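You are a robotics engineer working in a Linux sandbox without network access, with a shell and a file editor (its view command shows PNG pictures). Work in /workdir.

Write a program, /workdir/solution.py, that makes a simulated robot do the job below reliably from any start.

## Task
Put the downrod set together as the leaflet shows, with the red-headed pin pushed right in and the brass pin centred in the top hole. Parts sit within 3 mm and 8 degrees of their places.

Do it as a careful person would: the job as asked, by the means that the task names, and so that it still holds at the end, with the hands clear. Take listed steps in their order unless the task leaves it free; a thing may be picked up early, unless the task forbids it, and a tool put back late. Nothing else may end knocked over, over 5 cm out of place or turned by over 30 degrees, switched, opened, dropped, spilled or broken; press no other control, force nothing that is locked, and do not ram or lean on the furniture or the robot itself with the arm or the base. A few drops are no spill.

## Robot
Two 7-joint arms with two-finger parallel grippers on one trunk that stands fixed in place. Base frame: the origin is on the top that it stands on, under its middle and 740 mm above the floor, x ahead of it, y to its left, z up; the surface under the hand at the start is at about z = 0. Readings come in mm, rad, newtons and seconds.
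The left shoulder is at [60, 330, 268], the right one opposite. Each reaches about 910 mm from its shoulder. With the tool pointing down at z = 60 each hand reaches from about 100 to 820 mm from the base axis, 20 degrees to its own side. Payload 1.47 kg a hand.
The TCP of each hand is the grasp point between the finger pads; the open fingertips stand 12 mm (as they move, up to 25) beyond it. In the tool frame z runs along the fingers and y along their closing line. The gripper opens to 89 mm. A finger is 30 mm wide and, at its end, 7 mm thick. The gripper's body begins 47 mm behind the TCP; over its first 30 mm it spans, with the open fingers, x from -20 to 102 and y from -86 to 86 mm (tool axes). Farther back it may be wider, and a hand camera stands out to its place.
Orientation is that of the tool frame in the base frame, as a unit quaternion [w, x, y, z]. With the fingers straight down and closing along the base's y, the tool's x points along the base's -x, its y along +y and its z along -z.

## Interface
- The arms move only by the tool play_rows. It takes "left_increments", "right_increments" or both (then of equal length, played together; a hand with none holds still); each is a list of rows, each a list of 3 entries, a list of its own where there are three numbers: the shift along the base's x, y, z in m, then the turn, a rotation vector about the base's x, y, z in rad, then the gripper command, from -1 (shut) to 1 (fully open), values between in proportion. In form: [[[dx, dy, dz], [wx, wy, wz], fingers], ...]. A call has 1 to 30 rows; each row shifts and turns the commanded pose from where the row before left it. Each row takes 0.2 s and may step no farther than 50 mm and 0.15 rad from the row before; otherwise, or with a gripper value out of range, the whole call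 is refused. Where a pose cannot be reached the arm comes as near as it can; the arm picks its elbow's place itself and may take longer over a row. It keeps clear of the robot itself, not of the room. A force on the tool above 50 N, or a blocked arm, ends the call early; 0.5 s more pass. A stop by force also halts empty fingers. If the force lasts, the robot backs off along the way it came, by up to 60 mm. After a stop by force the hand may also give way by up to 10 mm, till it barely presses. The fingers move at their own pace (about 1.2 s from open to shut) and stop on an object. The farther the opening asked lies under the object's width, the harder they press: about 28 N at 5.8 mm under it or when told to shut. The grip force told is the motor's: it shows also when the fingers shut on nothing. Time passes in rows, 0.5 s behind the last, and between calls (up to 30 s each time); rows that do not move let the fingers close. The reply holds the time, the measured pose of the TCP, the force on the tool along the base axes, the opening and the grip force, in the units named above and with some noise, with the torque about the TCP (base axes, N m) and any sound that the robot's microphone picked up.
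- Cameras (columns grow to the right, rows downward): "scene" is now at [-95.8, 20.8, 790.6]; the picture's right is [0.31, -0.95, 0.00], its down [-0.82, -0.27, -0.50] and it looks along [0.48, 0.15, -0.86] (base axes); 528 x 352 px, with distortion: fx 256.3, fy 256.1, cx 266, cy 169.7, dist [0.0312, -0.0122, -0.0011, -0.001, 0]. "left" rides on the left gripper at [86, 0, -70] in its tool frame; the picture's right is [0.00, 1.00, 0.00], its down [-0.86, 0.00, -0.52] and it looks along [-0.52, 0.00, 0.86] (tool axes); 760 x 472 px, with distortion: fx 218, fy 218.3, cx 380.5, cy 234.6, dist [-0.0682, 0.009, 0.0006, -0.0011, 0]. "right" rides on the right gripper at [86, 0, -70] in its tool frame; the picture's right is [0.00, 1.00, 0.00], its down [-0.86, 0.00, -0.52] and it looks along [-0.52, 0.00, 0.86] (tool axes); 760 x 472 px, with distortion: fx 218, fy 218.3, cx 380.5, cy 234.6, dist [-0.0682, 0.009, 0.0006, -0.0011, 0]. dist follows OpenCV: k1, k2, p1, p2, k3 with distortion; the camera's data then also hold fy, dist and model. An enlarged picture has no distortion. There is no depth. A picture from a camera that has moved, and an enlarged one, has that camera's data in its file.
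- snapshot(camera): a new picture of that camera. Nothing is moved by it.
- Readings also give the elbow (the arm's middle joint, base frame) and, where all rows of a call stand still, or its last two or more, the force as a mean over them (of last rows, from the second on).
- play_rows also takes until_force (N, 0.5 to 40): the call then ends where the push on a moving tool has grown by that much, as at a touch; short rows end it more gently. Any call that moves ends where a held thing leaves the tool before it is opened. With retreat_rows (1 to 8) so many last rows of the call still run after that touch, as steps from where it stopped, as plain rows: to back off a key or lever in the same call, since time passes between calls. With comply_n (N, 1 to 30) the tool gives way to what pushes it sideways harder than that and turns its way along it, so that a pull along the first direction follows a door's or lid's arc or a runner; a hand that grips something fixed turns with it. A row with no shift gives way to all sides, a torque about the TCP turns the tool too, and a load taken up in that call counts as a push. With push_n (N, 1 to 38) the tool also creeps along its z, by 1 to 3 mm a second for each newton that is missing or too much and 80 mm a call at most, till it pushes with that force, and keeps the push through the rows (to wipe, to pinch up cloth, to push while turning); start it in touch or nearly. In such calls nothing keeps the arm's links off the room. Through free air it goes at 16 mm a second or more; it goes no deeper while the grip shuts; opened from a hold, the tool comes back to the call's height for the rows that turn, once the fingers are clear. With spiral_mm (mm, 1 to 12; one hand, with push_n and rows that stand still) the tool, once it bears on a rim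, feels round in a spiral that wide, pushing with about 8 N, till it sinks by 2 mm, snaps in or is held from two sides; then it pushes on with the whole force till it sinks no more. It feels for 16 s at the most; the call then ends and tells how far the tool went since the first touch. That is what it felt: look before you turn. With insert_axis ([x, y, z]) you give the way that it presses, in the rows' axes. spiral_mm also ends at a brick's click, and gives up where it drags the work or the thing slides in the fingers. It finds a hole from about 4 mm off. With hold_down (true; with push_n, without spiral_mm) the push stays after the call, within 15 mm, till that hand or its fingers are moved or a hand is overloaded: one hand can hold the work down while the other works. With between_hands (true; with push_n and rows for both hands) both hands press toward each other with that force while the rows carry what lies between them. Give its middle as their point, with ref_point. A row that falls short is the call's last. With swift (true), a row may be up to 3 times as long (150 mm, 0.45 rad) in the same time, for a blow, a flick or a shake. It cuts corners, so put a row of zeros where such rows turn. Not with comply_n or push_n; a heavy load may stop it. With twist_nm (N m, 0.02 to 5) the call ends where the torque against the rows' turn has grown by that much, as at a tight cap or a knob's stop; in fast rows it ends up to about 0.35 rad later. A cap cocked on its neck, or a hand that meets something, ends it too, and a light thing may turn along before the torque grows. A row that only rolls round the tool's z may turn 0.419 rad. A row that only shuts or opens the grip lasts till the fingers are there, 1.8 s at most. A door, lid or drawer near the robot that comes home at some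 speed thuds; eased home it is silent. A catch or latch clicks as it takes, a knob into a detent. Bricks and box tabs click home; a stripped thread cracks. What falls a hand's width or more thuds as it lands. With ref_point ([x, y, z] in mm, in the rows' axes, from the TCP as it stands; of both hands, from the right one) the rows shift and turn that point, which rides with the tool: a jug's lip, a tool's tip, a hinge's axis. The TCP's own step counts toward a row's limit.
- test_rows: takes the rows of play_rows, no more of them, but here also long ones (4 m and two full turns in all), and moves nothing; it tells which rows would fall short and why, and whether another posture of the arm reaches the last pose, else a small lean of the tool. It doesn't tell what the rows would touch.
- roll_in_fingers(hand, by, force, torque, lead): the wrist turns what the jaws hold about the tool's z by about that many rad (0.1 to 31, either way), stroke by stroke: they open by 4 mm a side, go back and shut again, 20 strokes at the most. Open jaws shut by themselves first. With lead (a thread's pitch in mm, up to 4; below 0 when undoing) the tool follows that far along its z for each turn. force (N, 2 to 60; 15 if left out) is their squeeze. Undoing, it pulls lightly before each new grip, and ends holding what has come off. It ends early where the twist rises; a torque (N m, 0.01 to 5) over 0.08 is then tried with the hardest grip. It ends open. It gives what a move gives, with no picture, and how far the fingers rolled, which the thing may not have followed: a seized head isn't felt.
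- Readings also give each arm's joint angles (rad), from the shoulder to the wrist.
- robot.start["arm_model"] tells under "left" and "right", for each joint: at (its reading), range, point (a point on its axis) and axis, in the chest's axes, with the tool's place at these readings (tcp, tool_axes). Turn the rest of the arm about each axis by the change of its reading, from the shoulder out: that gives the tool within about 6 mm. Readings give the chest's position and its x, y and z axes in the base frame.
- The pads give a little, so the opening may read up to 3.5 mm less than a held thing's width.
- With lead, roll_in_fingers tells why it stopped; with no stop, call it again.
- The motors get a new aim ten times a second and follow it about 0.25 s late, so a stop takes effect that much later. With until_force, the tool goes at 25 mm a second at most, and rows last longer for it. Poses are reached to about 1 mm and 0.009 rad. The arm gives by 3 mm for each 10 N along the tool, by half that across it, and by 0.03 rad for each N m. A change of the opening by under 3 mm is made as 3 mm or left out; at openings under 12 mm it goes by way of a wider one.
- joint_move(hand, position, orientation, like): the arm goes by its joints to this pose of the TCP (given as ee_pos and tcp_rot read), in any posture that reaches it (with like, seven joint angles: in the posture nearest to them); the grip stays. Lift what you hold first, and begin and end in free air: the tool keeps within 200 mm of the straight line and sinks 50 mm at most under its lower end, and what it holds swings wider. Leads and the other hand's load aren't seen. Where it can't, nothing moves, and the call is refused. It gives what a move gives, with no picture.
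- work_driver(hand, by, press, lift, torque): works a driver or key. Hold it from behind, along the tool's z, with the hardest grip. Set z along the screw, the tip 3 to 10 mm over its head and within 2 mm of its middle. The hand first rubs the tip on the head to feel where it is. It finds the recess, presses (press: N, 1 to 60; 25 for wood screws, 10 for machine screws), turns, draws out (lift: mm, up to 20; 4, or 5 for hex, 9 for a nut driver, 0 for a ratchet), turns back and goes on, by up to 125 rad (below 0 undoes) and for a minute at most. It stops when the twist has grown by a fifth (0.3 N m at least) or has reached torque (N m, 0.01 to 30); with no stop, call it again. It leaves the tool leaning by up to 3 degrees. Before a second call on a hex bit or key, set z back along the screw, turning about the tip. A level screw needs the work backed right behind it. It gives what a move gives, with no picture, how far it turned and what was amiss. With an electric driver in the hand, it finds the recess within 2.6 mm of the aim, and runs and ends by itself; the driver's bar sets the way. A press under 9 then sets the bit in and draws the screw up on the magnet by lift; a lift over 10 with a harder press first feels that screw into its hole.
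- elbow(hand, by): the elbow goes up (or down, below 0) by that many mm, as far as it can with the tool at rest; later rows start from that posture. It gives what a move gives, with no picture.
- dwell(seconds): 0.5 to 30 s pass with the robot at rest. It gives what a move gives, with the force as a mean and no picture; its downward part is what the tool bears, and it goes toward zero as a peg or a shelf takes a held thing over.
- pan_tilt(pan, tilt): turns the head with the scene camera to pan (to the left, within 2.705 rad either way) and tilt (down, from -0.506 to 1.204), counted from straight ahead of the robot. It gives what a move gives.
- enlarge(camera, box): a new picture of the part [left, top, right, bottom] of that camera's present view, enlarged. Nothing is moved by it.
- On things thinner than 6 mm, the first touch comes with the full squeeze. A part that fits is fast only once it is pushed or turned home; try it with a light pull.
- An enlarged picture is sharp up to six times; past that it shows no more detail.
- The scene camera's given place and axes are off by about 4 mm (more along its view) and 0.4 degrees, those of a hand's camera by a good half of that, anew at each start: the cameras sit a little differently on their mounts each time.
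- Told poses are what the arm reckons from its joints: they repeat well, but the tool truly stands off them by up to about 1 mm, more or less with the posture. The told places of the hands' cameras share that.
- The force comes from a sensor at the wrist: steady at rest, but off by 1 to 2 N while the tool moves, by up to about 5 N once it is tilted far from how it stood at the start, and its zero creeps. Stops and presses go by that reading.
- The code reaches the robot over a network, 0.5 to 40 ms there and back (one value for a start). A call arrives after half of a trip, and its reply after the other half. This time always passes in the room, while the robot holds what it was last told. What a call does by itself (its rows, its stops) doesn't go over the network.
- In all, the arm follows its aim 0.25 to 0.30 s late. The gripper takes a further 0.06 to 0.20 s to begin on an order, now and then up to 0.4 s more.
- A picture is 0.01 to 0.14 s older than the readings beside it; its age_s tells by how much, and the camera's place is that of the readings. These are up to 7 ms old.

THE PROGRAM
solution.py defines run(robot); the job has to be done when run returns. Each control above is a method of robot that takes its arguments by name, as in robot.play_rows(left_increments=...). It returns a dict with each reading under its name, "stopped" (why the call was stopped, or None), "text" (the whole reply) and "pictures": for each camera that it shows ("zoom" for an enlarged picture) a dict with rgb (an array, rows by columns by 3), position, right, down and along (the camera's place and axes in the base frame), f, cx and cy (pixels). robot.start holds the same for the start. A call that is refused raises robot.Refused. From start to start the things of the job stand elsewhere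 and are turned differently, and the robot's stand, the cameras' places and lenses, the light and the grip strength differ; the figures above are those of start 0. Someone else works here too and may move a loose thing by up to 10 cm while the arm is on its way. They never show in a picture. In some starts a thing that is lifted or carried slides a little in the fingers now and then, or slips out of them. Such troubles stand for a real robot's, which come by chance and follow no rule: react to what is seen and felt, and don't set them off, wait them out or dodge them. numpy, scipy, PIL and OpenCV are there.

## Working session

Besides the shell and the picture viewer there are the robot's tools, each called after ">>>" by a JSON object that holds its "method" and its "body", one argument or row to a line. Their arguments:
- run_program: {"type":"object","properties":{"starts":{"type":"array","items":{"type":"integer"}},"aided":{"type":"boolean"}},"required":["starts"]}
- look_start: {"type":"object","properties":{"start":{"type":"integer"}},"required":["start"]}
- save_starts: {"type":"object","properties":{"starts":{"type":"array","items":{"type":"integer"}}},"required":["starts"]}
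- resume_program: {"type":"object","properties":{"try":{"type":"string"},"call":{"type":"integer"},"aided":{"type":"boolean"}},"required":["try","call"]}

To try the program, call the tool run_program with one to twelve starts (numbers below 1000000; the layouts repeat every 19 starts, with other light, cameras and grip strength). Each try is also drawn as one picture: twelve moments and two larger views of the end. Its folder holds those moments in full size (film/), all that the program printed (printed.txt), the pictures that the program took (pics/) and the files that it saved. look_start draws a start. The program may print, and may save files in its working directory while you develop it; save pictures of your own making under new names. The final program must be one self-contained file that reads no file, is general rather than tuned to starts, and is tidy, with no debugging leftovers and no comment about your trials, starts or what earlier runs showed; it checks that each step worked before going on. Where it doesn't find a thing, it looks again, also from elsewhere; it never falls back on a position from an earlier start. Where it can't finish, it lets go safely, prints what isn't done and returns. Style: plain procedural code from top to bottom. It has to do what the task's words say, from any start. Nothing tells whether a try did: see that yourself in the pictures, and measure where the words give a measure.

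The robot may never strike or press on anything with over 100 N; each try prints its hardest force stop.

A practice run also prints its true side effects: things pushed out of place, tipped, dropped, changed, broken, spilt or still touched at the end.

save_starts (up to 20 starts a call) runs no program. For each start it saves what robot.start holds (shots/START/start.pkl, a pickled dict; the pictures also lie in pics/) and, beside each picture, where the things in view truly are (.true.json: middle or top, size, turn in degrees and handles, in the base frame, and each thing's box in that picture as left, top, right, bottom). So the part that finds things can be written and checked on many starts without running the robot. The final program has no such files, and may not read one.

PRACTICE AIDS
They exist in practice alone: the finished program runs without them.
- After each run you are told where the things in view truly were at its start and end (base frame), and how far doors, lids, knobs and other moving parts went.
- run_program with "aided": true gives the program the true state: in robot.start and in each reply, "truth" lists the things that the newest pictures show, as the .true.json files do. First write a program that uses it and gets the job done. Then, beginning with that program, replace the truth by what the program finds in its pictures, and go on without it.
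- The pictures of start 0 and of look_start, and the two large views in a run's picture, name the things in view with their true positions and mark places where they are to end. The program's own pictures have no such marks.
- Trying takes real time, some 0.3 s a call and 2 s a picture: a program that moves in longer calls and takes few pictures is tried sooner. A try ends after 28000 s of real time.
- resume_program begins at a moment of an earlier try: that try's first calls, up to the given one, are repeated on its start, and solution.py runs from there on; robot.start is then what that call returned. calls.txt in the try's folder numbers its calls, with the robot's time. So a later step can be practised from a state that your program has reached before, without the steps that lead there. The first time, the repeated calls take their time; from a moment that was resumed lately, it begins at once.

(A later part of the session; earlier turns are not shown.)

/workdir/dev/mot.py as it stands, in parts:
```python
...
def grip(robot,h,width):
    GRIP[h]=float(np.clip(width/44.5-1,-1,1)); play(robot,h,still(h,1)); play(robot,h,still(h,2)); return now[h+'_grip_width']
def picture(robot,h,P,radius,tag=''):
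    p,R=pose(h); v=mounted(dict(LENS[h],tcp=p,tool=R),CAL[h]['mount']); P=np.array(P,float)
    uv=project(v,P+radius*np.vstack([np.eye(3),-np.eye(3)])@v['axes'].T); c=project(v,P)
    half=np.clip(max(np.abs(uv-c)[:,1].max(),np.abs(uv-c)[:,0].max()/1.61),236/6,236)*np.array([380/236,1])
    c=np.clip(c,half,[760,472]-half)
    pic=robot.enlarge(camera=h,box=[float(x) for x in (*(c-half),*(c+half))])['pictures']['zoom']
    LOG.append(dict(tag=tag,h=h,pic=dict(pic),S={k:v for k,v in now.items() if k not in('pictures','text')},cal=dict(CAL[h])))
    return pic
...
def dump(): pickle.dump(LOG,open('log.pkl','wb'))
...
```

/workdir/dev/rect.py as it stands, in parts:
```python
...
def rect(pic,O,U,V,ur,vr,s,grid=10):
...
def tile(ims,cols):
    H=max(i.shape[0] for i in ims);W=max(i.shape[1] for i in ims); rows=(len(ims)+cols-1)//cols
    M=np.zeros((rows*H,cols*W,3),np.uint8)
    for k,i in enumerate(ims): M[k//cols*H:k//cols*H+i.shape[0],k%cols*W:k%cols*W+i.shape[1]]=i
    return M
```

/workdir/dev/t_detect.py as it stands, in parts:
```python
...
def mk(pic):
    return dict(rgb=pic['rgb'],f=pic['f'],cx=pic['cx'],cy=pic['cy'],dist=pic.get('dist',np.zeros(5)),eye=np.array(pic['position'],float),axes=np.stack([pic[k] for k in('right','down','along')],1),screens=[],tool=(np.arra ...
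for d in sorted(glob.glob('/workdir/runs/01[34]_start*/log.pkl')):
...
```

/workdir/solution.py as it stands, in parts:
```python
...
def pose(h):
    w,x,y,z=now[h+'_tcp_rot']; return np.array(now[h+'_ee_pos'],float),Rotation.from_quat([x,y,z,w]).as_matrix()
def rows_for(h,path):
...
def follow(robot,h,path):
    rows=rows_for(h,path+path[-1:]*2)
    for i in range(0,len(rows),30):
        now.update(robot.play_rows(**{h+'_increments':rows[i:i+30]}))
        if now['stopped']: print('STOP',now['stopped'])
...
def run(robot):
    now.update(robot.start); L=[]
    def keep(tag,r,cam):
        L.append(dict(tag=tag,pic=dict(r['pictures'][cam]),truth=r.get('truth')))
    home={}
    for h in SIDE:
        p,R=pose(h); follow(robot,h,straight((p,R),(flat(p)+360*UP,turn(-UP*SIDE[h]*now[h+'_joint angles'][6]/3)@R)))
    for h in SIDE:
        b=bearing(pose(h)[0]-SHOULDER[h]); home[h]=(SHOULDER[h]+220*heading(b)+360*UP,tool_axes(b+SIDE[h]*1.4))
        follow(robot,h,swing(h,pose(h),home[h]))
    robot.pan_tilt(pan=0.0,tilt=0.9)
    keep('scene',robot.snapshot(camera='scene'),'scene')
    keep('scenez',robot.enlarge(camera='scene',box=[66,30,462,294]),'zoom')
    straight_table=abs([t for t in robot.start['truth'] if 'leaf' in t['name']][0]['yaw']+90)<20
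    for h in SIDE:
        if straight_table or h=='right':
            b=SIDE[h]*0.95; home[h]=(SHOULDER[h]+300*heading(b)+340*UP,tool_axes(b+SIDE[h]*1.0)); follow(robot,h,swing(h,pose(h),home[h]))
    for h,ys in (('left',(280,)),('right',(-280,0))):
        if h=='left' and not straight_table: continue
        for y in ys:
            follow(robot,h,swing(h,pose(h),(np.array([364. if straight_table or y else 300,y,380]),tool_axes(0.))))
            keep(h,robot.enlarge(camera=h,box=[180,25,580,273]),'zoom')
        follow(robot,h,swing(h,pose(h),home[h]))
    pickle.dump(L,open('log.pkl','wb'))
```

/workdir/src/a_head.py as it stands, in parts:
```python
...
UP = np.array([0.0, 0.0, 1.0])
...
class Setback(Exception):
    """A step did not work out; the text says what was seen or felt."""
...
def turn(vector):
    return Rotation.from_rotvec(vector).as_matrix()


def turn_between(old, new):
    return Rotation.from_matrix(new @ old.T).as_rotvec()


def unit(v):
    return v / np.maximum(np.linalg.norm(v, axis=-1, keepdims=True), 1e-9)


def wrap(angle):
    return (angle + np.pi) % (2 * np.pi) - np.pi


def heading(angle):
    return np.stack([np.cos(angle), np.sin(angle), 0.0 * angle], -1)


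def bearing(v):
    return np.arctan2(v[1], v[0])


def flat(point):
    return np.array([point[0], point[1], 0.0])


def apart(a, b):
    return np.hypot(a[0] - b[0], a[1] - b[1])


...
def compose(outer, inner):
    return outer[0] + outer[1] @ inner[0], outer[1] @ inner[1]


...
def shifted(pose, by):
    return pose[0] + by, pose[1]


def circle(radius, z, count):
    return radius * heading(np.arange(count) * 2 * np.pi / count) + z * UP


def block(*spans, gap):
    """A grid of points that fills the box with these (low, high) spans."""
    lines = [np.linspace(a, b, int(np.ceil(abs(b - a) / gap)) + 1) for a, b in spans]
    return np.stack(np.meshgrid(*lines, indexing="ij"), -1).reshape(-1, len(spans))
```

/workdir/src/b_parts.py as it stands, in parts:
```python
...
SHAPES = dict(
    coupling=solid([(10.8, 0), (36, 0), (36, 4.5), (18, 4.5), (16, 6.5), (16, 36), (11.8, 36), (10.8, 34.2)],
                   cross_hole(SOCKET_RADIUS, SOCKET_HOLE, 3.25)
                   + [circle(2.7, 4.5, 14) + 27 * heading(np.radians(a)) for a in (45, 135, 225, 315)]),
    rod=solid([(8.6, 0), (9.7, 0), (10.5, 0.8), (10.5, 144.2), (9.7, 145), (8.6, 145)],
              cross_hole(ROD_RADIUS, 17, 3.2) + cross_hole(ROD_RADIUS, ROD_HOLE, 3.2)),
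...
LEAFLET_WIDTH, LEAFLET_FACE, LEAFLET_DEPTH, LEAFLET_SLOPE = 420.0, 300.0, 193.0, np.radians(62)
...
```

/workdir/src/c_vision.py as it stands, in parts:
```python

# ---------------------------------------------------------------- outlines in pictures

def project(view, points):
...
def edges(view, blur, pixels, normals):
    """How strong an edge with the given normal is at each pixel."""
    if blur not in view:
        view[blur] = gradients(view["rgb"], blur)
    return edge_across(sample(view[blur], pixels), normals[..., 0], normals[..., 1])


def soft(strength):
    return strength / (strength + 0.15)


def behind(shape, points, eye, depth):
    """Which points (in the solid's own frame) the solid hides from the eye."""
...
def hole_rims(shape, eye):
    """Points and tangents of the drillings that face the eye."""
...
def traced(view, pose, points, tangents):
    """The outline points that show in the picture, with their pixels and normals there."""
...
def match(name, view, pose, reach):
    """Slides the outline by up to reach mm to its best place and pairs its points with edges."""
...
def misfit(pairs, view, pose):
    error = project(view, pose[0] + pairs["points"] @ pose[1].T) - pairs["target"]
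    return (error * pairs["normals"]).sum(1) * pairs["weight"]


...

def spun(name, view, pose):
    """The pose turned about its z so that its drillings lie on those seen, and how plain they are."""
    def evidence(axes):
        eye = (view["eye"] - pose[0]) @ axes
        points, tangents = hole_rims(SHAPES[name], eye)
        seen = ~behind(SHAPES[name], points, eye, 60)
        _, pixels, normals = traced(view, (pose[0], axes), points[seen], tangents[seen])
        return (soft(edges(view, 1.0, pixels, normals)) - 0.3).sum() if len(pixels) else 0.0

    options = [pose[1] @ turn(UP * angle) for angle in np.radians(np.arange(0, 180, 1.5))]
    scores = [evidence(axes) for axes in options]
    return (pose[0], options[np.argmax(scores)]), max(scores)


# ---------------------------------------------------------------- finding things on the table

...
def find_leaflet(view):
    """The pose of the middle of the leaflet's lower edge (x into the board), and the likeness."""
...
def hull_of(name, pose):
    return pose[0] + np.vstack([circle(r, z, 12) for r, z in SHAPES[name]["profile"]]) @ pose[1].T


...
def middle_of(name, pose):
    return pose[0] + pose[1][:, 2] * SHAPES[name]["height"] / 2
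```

```bash
cd /workdir; cat > src/d_robot.py <<'E'

# ---------------------------------------------------------------- the robot and what it knows

SIDE = dict(left=1, right=-1)
SHOULDER = dict(left=np.array([60.0, 330.0, 0.0]), right=np.array([60.0, -330.0, 0.0]))
CAMERA_AT = np.array([85.7, 0.0, -70.4])
CAMERA_AXES = turn([0, -0.5434, 0]) @ turn(UP * np.pi / 2)

now = {}        # the newest readings
aim = {}        # hand -> the pose it was last told
jaws = {}       # hand -> the opening it was last told
cameras = {}    # hand -> its camera's lens and the corrections to its place
held = {}       # hand -> (name, pose in the tool frame) of what it holds
parked = set()  # the hands that are out of the way
parts = {}      # name -> pose of each part that has been found and is not held
fitted = []     # the parts that are in their place
world = {}      # poses of the leaflet, the rod's holder and the pin rest


def fingertip(gap):
    """How far the fingertips stand beyond the TCP at this opening."""
    return np.interp(gap, [20, 45, 67, 89], [25.3, 23.3, 19.3, 12.0])


def tool_axes(yaw, pitch=0.0, roll=0.0):
    """Fingers down, the camera on the side given by yaw; pitch lowers the camera's side."""
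    return turn(UP * yaw) @ turn([0, pitch, 0]) @ turn([roll, 0, 0]) @ np.diag([1.0, -1.0, -1.0])


def yaw_of(axes):
    return bearing(np.cross(UP, axes[:, 1]) + axes[:, 0])


def pose_of(hand):
    w, x, y, z = now[hand + "_tcp_rot"]
    return np.array(now[hand + "_ee_pos"], float), Rotation.from_quat([x, y, z, w]).as_matrix()


def other(hand):
    return "left" if hand == "right" else "right"


# ---------------------------------------------------------------- keeping clear

def crust(*spans, gap):
    """Points on the faces of a box."""
    points = block(*spans, gap=gap)
    return points[((points == points.min(0)) | (points == points.max(0))).any(1)]


def hand_points(gap, load=None):
    """Points on the hand, its camera, its wrist and its load, in the tool frame."""
    tip, half = fingertip(gap), gap / 2
    finger = np.vstack([crust((-16, 16), (half, half + 7), (tip - 11, tip), gap=6),
                        crust((-16, 16), (half, half + 13), (tip - 30, tip - 11), gap=9),
                        crust((-15, 15), (half, half + 24), (tip - 50, tip - 30), gap=12),
                        crust((-15, 15), (half, 52 + 0.38 * gap), (-90, tip - 52), gap=14)])
    points = [finger, finger * [1, -1, 1],
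              crust((-24, 24), (-54, 54), (-80, -47), gap=12), crust((-33, 33), (-54, 54), (-150, -95), gap=16),
              crust((-58, -30), (-17, 17), (-118, -80), gap=14), crust((72, 110), (-22, 22), (-97, -65), gap=12),
              crust((37, 80), (-18, 18), (-122, -92), gap=15)]
    points += [circle(50, z, 12) for z in (-160, -200, -240, -280)]
    return np.vstack(points + ([hull_of(*load)] if load else []))


def cylinders(without):
    """The things on the table as rows of upright cylinders: x, y, radius, bottom, top."""
    rows = [(0, 0, 42, 0, 800)]
    for x, y, _ in SHOULDER.values():
        rows += [(x, y, 66, 0, 16), (x, y, 52, 0, 330)]
    for name, pose in parts.items():
        if name in without:
            continue
        profile = SHAPES[name]["profile"]
        if abs(pose[1][2, 2]) > 0.95:
            radius, z = profile.T
            top = z[radius > 0.8 * radius.max()].max()
            low, high = np.sort([pose[0][2], pose[0][2] + pose[1][2, 2] * z.max()])
            steps = [(radius.max(), np.sort([pose[0][2], pose[0][2] + pose[1][2, 2] * top])),
                     (radius[z == z.max()].max(), (low, high))]
            rows += [(*middle_of(name, pose)[:2], r, *span) for r, span in steps]
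        else:
            for z in np.arange(3, profile[:, 1].max(), 6):
                r = profile[np.abs(profile[:, 1] - z) <= max(np.abs(profile[:, 1] - z).min(), 8), 0].max()
                x, y, level = pose[0] + z * pose[1][:, 2]
                rows.append((x, y, max(r, 3), 0, level + max(r, 3)))
    if "holder" in world:
        rows += [(*world["holder"][0][:2], 18, 0, 26), (*world["holder"][0][:2], 38, 0, 5)]
    if "rest" in world:
        origin, axes = world["rest"]
        rows += [(*(origin + axes @ [x, y, 0])[:2], 3, 0, z) for x, y, z in REST_POSTS]
    return np.array(rows, float)


def room(points, obstacles):
    """How far each point is from the nearest of the cylinders, the leaflet and the wall behind it."""
    x, y, radius, bottom, top = obstacles.T
    out = np.hypot(points[..., :1] - x, points[..., 1:2] - y) - radius
    over = np.maximum(points[..., 2:] - top, bottom - points[..., 2:])
    gaps = np.hypot(np.maximum(out, 0), np.maximum(over, 0)) + np.minimum(np.maximum(out, over), 0)
    deep, along, high = np.moveaxis((points - world["leaflet"][0]) @ world["leaflet"][1], -1, 0)
    board = np.maximum.reduce([high * np.cos(LEAFLET_SLOPE) - deep * np.sin(LEAFLET_SLOPE), -deep,
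                               np.abs(along) - LEAFLET_WIDTH / 2, high - LEAFLET_FACE * np.sin(LEAFLET_SLOPE)])
    return np.minimum.reduce([gaps.min(-1), board - 12, 0.75 * LEAFLET_DEPTH - deep])


def clearance(poses, points, obstacles):
    """The least room that these points of the tool frame have in any of the poses."""
    placed = np.array([origin + points @ axes.T for origin, axes in poses]).reshape(-1, 3)
    if placed[:, 2].min() < -0.5:
        return placed[:, 2].min()
    low, high = placed.min(0)[:2], placed.max(0)[:2]
    near = np.maximum(low - obstacles[:, :2], obstacles[:, :2] - high).max(1) < obstacles[:, 2] + 40
    near[0] = True
    return room(placed, obstacles[near]).min()


def strain(hand, pose):
    """A cost for how awkward a pose is for the arm; infinite where it is hopeless."""
    wrist = pose[0] - 247 * pose[1][:, 2]
    stretch = apart(wrist, SHOULDER[hand])
    twist = abs(wrap(yaw_of(pose[1]) - bearing(pose[0] - SHOULDER[hand])))
    if twist > 2.6 or not 165 < stretch < 730:
        return np.inf
    return 0.25 * max(240 - stretch, 0) + 0.03 * max(stretch - 450, 0) + 0.8 * twist + 8 * max(twist - 2, 0)


# ---------------------------------------------------------------- moving

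def straight(start, goal, step=40.0):
    spin = turn_between(start[1], goal[1])
    count = int(np.ceil(max(np.linalg.norm(goal[0] - start[0]) / step, np.linalg.norm(spin) / 0.13, 1e-3)))
    return [(start[0] + s * (goal[0] - start[0]), turn(s * spin) @ start[1]) for s in np.arange(1, count + 1) / count]


def swing(hand, start, goal):
    """A path round the shoulder that never turns the camera towards it, where the wrist's range ends."""
    ends, leans = [], []
    for origin, axes in (start, goal):
        azimuth = bearing(origin - SHOULDER[hand])
        ends.append([apart(origin, SHOULDER[hand]), azimuth, origin[2], azimuth + wrap(yaw_of(axes) - azimuth)])
        leans.append(turn(-UP * yaw_of(axes)) @ axes)
    change, spin = np.subtract(ends[1], ends[0]), turn_between(*leans)
    length = np.linalg.norm(change[:3] * [1, max(ends[0][0], ends[1][0]), 1])
    count = int(np.ceil(max(length / 40, np.hypot(change[3], np.linalg.norm(spin)) / 0.13, 1e-3)))
    path = []
    for s in np.arange(1, count + 1) / count:
        radius, azimuth, z, yaw = ends[0] + s * change
        path.append((SHOULDER[hand] + radius * heading(azimuth) + z * UP, turn(UP * yaw) @ turn(s * spin) @ leans[0]))
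    return path


def route(hand, goal):
    """The lowest clear way up, across and down to the goal, or None."""
    start = aim[hand]
    points, obstacles = hand_points(jaws[hand], held.get(hand)), cylinders(())
    wanted = min(18, *[clearance([end], points, obstacles) - 0.5 for end in (start, goal)])
    if np.linalg.norm(goal[0] - start[0]) < 120 and np.linalg.norm(turn_between(start[1], goal[1])) < 0.3:
        if clearance(straight(start, goal, 10), points, obstacles) >= max(wanted, 1):
            return straight(start, goal)
    lowest = 68 - min((points @ axes[2]).min() for axes in (start[1], goal[1]))
    for height in np.arange(max(lowest, min(start[0][2], goal[0][2])), 420, 30):
        above = [(flat(origin) + UP * max(height, origin[2]), axes) for origin, axes in (start, goal)]
        away = [shifted(end, unit(flat(end[0] - SHOULDER[hand])) * max(210 - apart(end[0], SHOULDER[hand]), 0))
                for end in above]
        path = (straight(start, above[0]) + straight(above[0], away[0]) + swing(hand, *away)
                + straight(away[1], above[1]) + straight(above[1], goal))
        between = [((a[0] + b[0]) / 2, a[1]) for a, b in zip(path, path[1:])]
        if clearance(path + between, points, obstacles) >= min(wanted, max(wanted - 4, 1)):
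            return path
    return None


def rows_for(hand, path):
    command = float(np.clip(jaws[hand] / 44.5 - 1, -1, 1))
    return [[((b[0] - a[0]) / 1000).tolist(), turn_between(a[1], b[1]).tolist(), command]
            for a, b in zip([aim[hand]] + path, path)]


def reachable(robot, hand, path):
    picked = [path[k] for k in np.unique(np.linspace(len(path) - 1, 0, min(len(path), 30)).round().astype(int))]
    try:
        reply = robot.test_rows(**{hand + "_increments": rows_for(hand, picked)})
    except robot.Refused:
        return False
    return not reply.get(hand + " hand would fall short")


def play(robot, hand, path, **options):
    """Follows the path and comes to rest. False if a touch that was asked for ended it."""
    parked.discard(hand)
    rows = rows_for(hand, path + path[-1:] * 2)
    for first in range(0, len(rows), 30):
        now.update(robot.play_rows(**{hand + "_increments": rows[first:first + 30]}, **options))
        if now["stopped"]:
            aim[hand] = pose_of(hand)
            if "as was asked" in now["stopped"]:
                return False
            raise Setback(now["stopped"])
    origin, axes = pose_of(hand)
    off, askew = origin - path[-1][0], turn_between(path[-1][1], axes)
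    if np.linalg.norm(off) > 4 or np.linalg.norm(askew) > 0.04:
        aim[hand] = origin, axes
        raise Setback(f"the {hand} arm fell short of its pose")
    aim[hand] = path[-1][0] + 0.3 * off, turn(0.3 * askew) @ path[-1][1]
    return True


def move(robot, hand, goal, step=40.0):
    play(robot, hand, straight(aim[hand], goal, step))


def feel(robot, hand, goal, force=5.0, step=5.0):
    """Moves gently to the goal. False if something was touched on the way."""
    return play(robot, hand, straight(aim[hand], goal, step), until_force=force)


def grip(robot, hand, gap):
    jaws[hand] = gap
    play(robot, hand, [aim[hand]] * 2)
    return now[hand + "_grip_width"]


def go(robot, hand, goal, then=()):
    """Travels to the goal if the way is clear and the poses after it can be reached as well."""
    if strain(hand, goal) == np.inf:
        return False
    park(robot, other(hand))
    if clearance([goal], hand_points(jaws[hand], held.get(hand)), cylinders(())) < 2:
        return False
    path = route(hand, goal)
    return bool(path) and reachable(robot, hand, path + list(then)) and play(robot, hand, path)


def park(robot, hand):
    """Takes the hand as far to its own side as the wall allows, the elbow up."""
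    if hand in parked:
        return
    if hand not in held:
        jaws[hand] = 20.0
    points, obstacles = hand_points(jaws[hand], held.get(hand)), cylinders(())
    for azimuth, radius in ((55, 300), (35, 280), (15, 250), (0, 220), (-15, 215), (-30, 215), (-45, 215)):
        azimuth = SIDE[hand] * np.radians(azimuth)
        goal = SHOULDER[hand] + radius * heading(azimuth) + 340 * UP, tool_axes(azimuth + SIDE[hand] * 2.0)
        path = clearance([goal], points, obstacles) > 5 and route(hand, goal)
        if path:
            play(robot, hand, path)
            break
    if abs(now[hand + "_joint angles"][2]) > 0.5:
        now.update(robot.elbow(hand=hand, by=300))
    parked.add(hand)


# ---------------------------------------------------------------- looking

def plain_view(picture):
    axes = np.column_stack([picture[key] for key in ("right", "down", "along")])
    return dict(rgb=picture["rgb"], f=picture["f"], cx=picture["cx"], cy=picture["cy"],
                dist=picture.get("dist", (0, 0)), eye=np.array(picture["position"], float),
                axes=Rotation.from_matrix(axes).as_matrix())


def mounted(view, mount):
    """The view with its camera placed on the tool by the mount's corrections."""
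    view["eye"], view["axes"] = compose(view["tool"], (CAMERA_AT + mount[:3], turn(mount[3:]) @ CAMERA_AXES))
    return view


def hand_view(hand, picture, screens=()):
    view, camera = plain_view(picture), cameras[hand]
    axes = turn(camera["tilt"]) @ view["axes"] @ CAMERA_AXES.T
    view.update(tool=(view["eye"] + camera["shift"] - axes @ CAMERA_AT, axes), gap=now[hand + "_grip_width"],
                screens=[(name, parts[name]) for name in screens])
    return mounted(view, camera["mount"])


def zoom(robot, hand, point, radius):
    """An enlarged picture of what lies within radius of the point."""
    lens = mounted(dict(cameras[hand]["lens"], tool=pose_of(hand)), cameras[hand]["mount"])
    size = np.array(lens["rgb"].shape[1::-1], float)
    middle = project(lens, point)
    extent = np.abs(project(lens, point + circle(radius, 0, 8) @ lens["axes"].T) - middle).max(0)
    half = size * np.clip((extent / size).max(), 1 / 12, 0.499)
    middle = np.clip(middle, half, size - half)
    return robot.enlarge(camera=hand, box=[*(middle - half).tolist(), *(middle + half).tolist()])["pictures"]["zoom"]


def look(robot, hand, point, radius, screens=()):
    return hand_view(hand, zoom(robot, hand, point, radius), screens)


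def calibrate(robot, hand):
    """Finds how the hand's camera sits on the tool, from views of the coupling on all sides."""
    spot, camera = parts["coupling"][0], cameras[hand]
    pictures, tools = [], []
    for twist, height in ((1.5, 260), (1.5, 80), (0, 150), (-1.5, 80), (-1.5, 260)):
        axes = tool_axes(bearing(spot - SHOULDER[hand]) + twist)
        if any(go(robot, hand, (flat(spot) + UP * (height + more), axes)) for more in (0, 40, 90)):
            pictures.append(zoom(robot, hand, spot + 18 * UP, 52))
            tools.append(pose_of(hand))
    if len(pictures) < 4:
        raise Setback(f"the {hand} hand cannot get round the coupling")
    camera["tilt"] += np.mean([turn_between(hand_view(hand, p)["tool"][1], t[1]) for p, t in zip(pictures, tools)], 0)
    camera["shift"] += np.mean([t[0] - hand_view(hand, p)["tool"][0] for p, t in zip(pictures, tools)], 0)
    views = [hand_view(hand, picture) for picture in pictures]
    spread = np.array([3, 3, 3, 0.008, 0.008, 0.008, 8, 8, 0.5, 0.1])
    start = np.array([0, 0, 0, 0, 0, 0, spot[0], spot[1], 0, bearing(parts["coupling"][1][:, 0])])
    x = np.concatenate([camera["mount"], start[6:]])

    def coupling(x):
        return x[6:9], turn(UP * x[9])

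    def errors(x):
        return np.hstack([0.2 * misfit(pairs, mounted(view, x[:6]), coupling(x)) for pairs, view in zip(found, views)]
                         + [(x - start) / spread])

    for reach in (14, 4, 1, 0):
        found = [match("coupling", mounted(view, x[:6]), coupling(x), reach) for view in views]
        x = least_squares(errors, x, loss="soft_l1", x_scale=spread, max_nfev=20).x
    scores = [match("coupling", mounted(view, x[:6]), coupling(x), 0)["score"] for view in views]
    if min(scores) < 0.3:
        raise Setback("the coupling was not where it was expected")
    camera.update(mount=x[:6], known=True)
    options = [(x[6:9], turn(UP * (x[9] + k * np.pi / 2))) for k in (0, 1)]
    parts["coupling"] = max(options, key=lambda pose: sum(hole_evidence("coupling", view, pose) for view in views))

E
python3 - <<'E'
s=open('/workdir/src/c_vision.py').read()
i=s.index('def spun('); j=s.index('# ---------------------------------------------------------------- finding things')
s=s[:i]+'''def hole_evidence(name, view, pose):
    """Positive if the picture shows drillings where the part in this pose would have them."""
    eye = (view["eye"] - pose[0]) @ pose[1]
    points, tangents = hole_rims(SHAPES[name], eye)
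    seen = ~behind(SHAPES[name], points, eye, 60)
    _, pixels, normals = traced(view, pose, points[seen], tangents[seen])
    return (soft(edges(view, 1.0, pixels, normals)) - 0.3).sum() if len(pixels) else 0.0


def spun(name, view, pose):
    """The pose turned about its z so that its drillings lie on those seen, and how plain they are."""
    options = [(pose[0], pose[1] @ turn(UP * angle)) for angle in np.radians(np.arange(0, 180, 2))]
    scores = [hole_evidence(name, view, option) for option in options]
    return options[np.argmax(scores)], max(scores)


'''+s[j:]
open('/workdir/src/c_vision.py','w').write(s)
E
cat > dev/t4.py <<'E'
import pickle
REST_POSTS=[]
def run(robot):
    now.update(robot.start); np.set_printoptions(precision=2,suppress=True,linewidth=200); L=[]
    for hand in SIDE:
        aim[hand]=pose_of(hand); jaws[hand]=20.0
        cameras[hand]=dict(lens=plain_view(robot.start['pictures'][hand]),tilt=np.zeros(3),shift=np.zeros(3),mount=np.zeros(6),known=False)
    for hand in SIDE:
        p,R=aim[hand]; move(robot,hand,(flat(p)+360*UP,turn(-UP*SIDE[hand]*now[hand+'_joint angles'][6]/3)@R))
    for h in SIDE:
        b=bearing(aim[h][0]-SHOULDER[h]); play(robot,h,swing(h,aim[h],(SHOULDER[h]+220*heading(b)+360*UP,tool_axes(b+SIDE[h]*1.4))))
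    robot.pan_tilt(pan=0.0,tilt=0.9)
    world['leaflet'],s=find_leaflet(plain_view(robot.enlarge(camera='scene',box=[66,30,462,294])['pictures']['zoom']))
    for h in SIDE: park(robot,h)
    T=np.array([262.,-99,0])
    for yaw,z in ((0,90),(1.57,90),(3.0,90),(-1.2,90)):
        print(go(robot,'right',(T+UP*z,tool_axes(yaw))))
        L.append(dict(pic=dict(zoom(robot,'right',T+8*UP,55))))
    pickle.dump(L,open('log.pkl','wb'))
    park(robot,'right')
    # near-base reach
    for P,z in (((125,441),60),((161,262),25),((105,61),43)):
      for h in SIDE:
        b=bearing(np.r_[P,0]-(SHOULDER['left'] if P[1]>100 else 0))
        for pitch in (0,0.2,0.35,0.5):
            out=''
            for dy in (-1.5,-0.75,0,0.75,1.5):
                g=(np.r_[P,z]*1.0,tool_axes(b+dy,pitch)); hov=shifted(g,70*UP); path=route(h,hov)
                out+=' -' if not path else ' Y' if reachable(robot,h,path+[g]) else ' n'
            print(P,h,pitch,out,round(strain(h,(g[0],tool_axes(b,pitch)))) if strain(h,(g[0],tool_axes(b,pitch)))<1e9 else 'inf')
    r=robot.test_rows(left_increments=rows_for('left',[(np.array([125,441,60.]),tool_axes(1.0))])); print({k:v for k,v in r.items() if k!='text'})
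    r=robot.test_rows(left_increments=rows_for('left',[(np.array([325,441,260.]),tool_axes(1.0))])); print(r)
E
cat src/a_head.py src/b_parts.py src/c_vision.py src/d_robot.py dev/t4.py > solution.py
```

```text
(no output)
```

>>> {"method": "run_program", "body": {
  "starts": [9]
}}

```text
start 9: the program ran to its end; ended at 67 s after 129 calls; force stops 0; side effects: none; picture: runs/015_start9/film.png
truly, at the start (base frame, mm): motor coupling middle [112.0, -138.0, 18.0], turned 145.0 degrees; short downrod middle [370.0, 255.0, 73.0], turned -60.0 degrees; red-headed pin middle [262.0, -124.0, 16.0], turned -90.0 degrees; coupling cover middle [494.0, 356.0, 23.0], turned 30.0 degrees; trim ring middle [218.0, 241.0, 6.0], turned 129.0 degrees; ceiling cup middle [184.0, 63.0, 23.0], turned 36.0 degrees; hanger ball middle [447.0, 3.0, 15.0], turned -70.0 degrees; brass pin middle [305.0, 57.0, 3.0], turned -42.0 degrees; downrod leaflet middle [617.0, 3.0, 133.0], turned -90.0 degrees
truly, at the end (base frame, mm): motor coupling middle [112.0, -138.0, 18.0], turned 145.0 degrees; short downrod middle [370.0, 255.0, 73.0], turned -60.0 degrees; red-headed pin middle [262.0, -124.0, 16.0], turned -90.0 degrees; coupling cover middle [494.0, 356.0, 23.0], turned 30.0 degrees; trim ring middle [218.0, 241.0, 6.0], turned 129.0 degrees; ceiling cup middle [184.0, 63.0, 23.0], turned 36.0 degrees; hanger ball middle [447.0, 3.0, 15.0], turned -70.0 degrees; brass pin middle [305.0, 57.0, 3.0], turned -42.0 degrees
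True
True
True
True
(125, 441) left 0  n n n n n inf
(125, 441) left 0.2  n Y Y Y n 16
(125, 441) left 0.35  n Y Y Y n 7
(125, 441) left 0.5  n Y Y Y Y 0
(125, 441) right 0  n n - - - inf
(125, 441) right 0.2  n - - - - inf
(125, 441) right 0.35  n - - - - inf
(125, 441) right 0.5  n - - - - inf
(161, 262) left 0  n n n n n inf
(161, 262) left 0.2  n n n n n 17
(161, 262) left 0.35  n Y Y Y n 8
(161, 262) left 0.5  n Y Y Y n 0
(161, 262) right 0  n n n n n 6
(161, 262) right 0.2  n n n n n 6
(161, 262) right 0.35  n n n n n 5
(161, 262) right 0.5  n n Y Y n 5
(105, 61) left 0  Y Y Y Y Y 2
(105, 61) left 0.2  Y Y Y Y Y 2
(105, 61) left 0.35  Y Y Y Y Y 2
(105, 61) left 0.5  Y Y Y n n 2
(105, 61) right 0  Y Y Y Y Y 1
(105, 61) right 0.2  Y Y Y Y Y 1
(105, 61) right 0.35  Y Y Y Y n 1
(105, 61) right 0.5  Y Y Y n n 1
{'stopped': None, 'left hand would fall short': 'row 1 (row 1: joint 2, 4 at its end (1 is at the shoulder); short by 36.0 mm and 0.209 rad; another posture of the arm reaches the last pose)', 'pictures': {}}
{'stopped': None, 'text': 'every row is in reach', 'every row is in reach': '', 'pictures': {}}
```

```bash
cd /workdir; python3 - <<'E'
import pickle,cv2,numpy as np,sys
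sys.path.insert(0,'dev')
from rect import *
L=pickle.load(open('runs/015_start9/log.pkl','rb'))
ims=[rect(e['pic'],[262,-99,3],[0,-1,0],[1,0,0],(-60,45),(-25,95),4.2,10) for e in L]+[rect(e['pic'],[262,-99,16],[0,-1,0],[1,0,0],(-60,45),(-25,95),4.2,10) for e in L]
cv2.imwrite('pics/m1.png',tile(ims,4))
E
```

```text
(no output)
```

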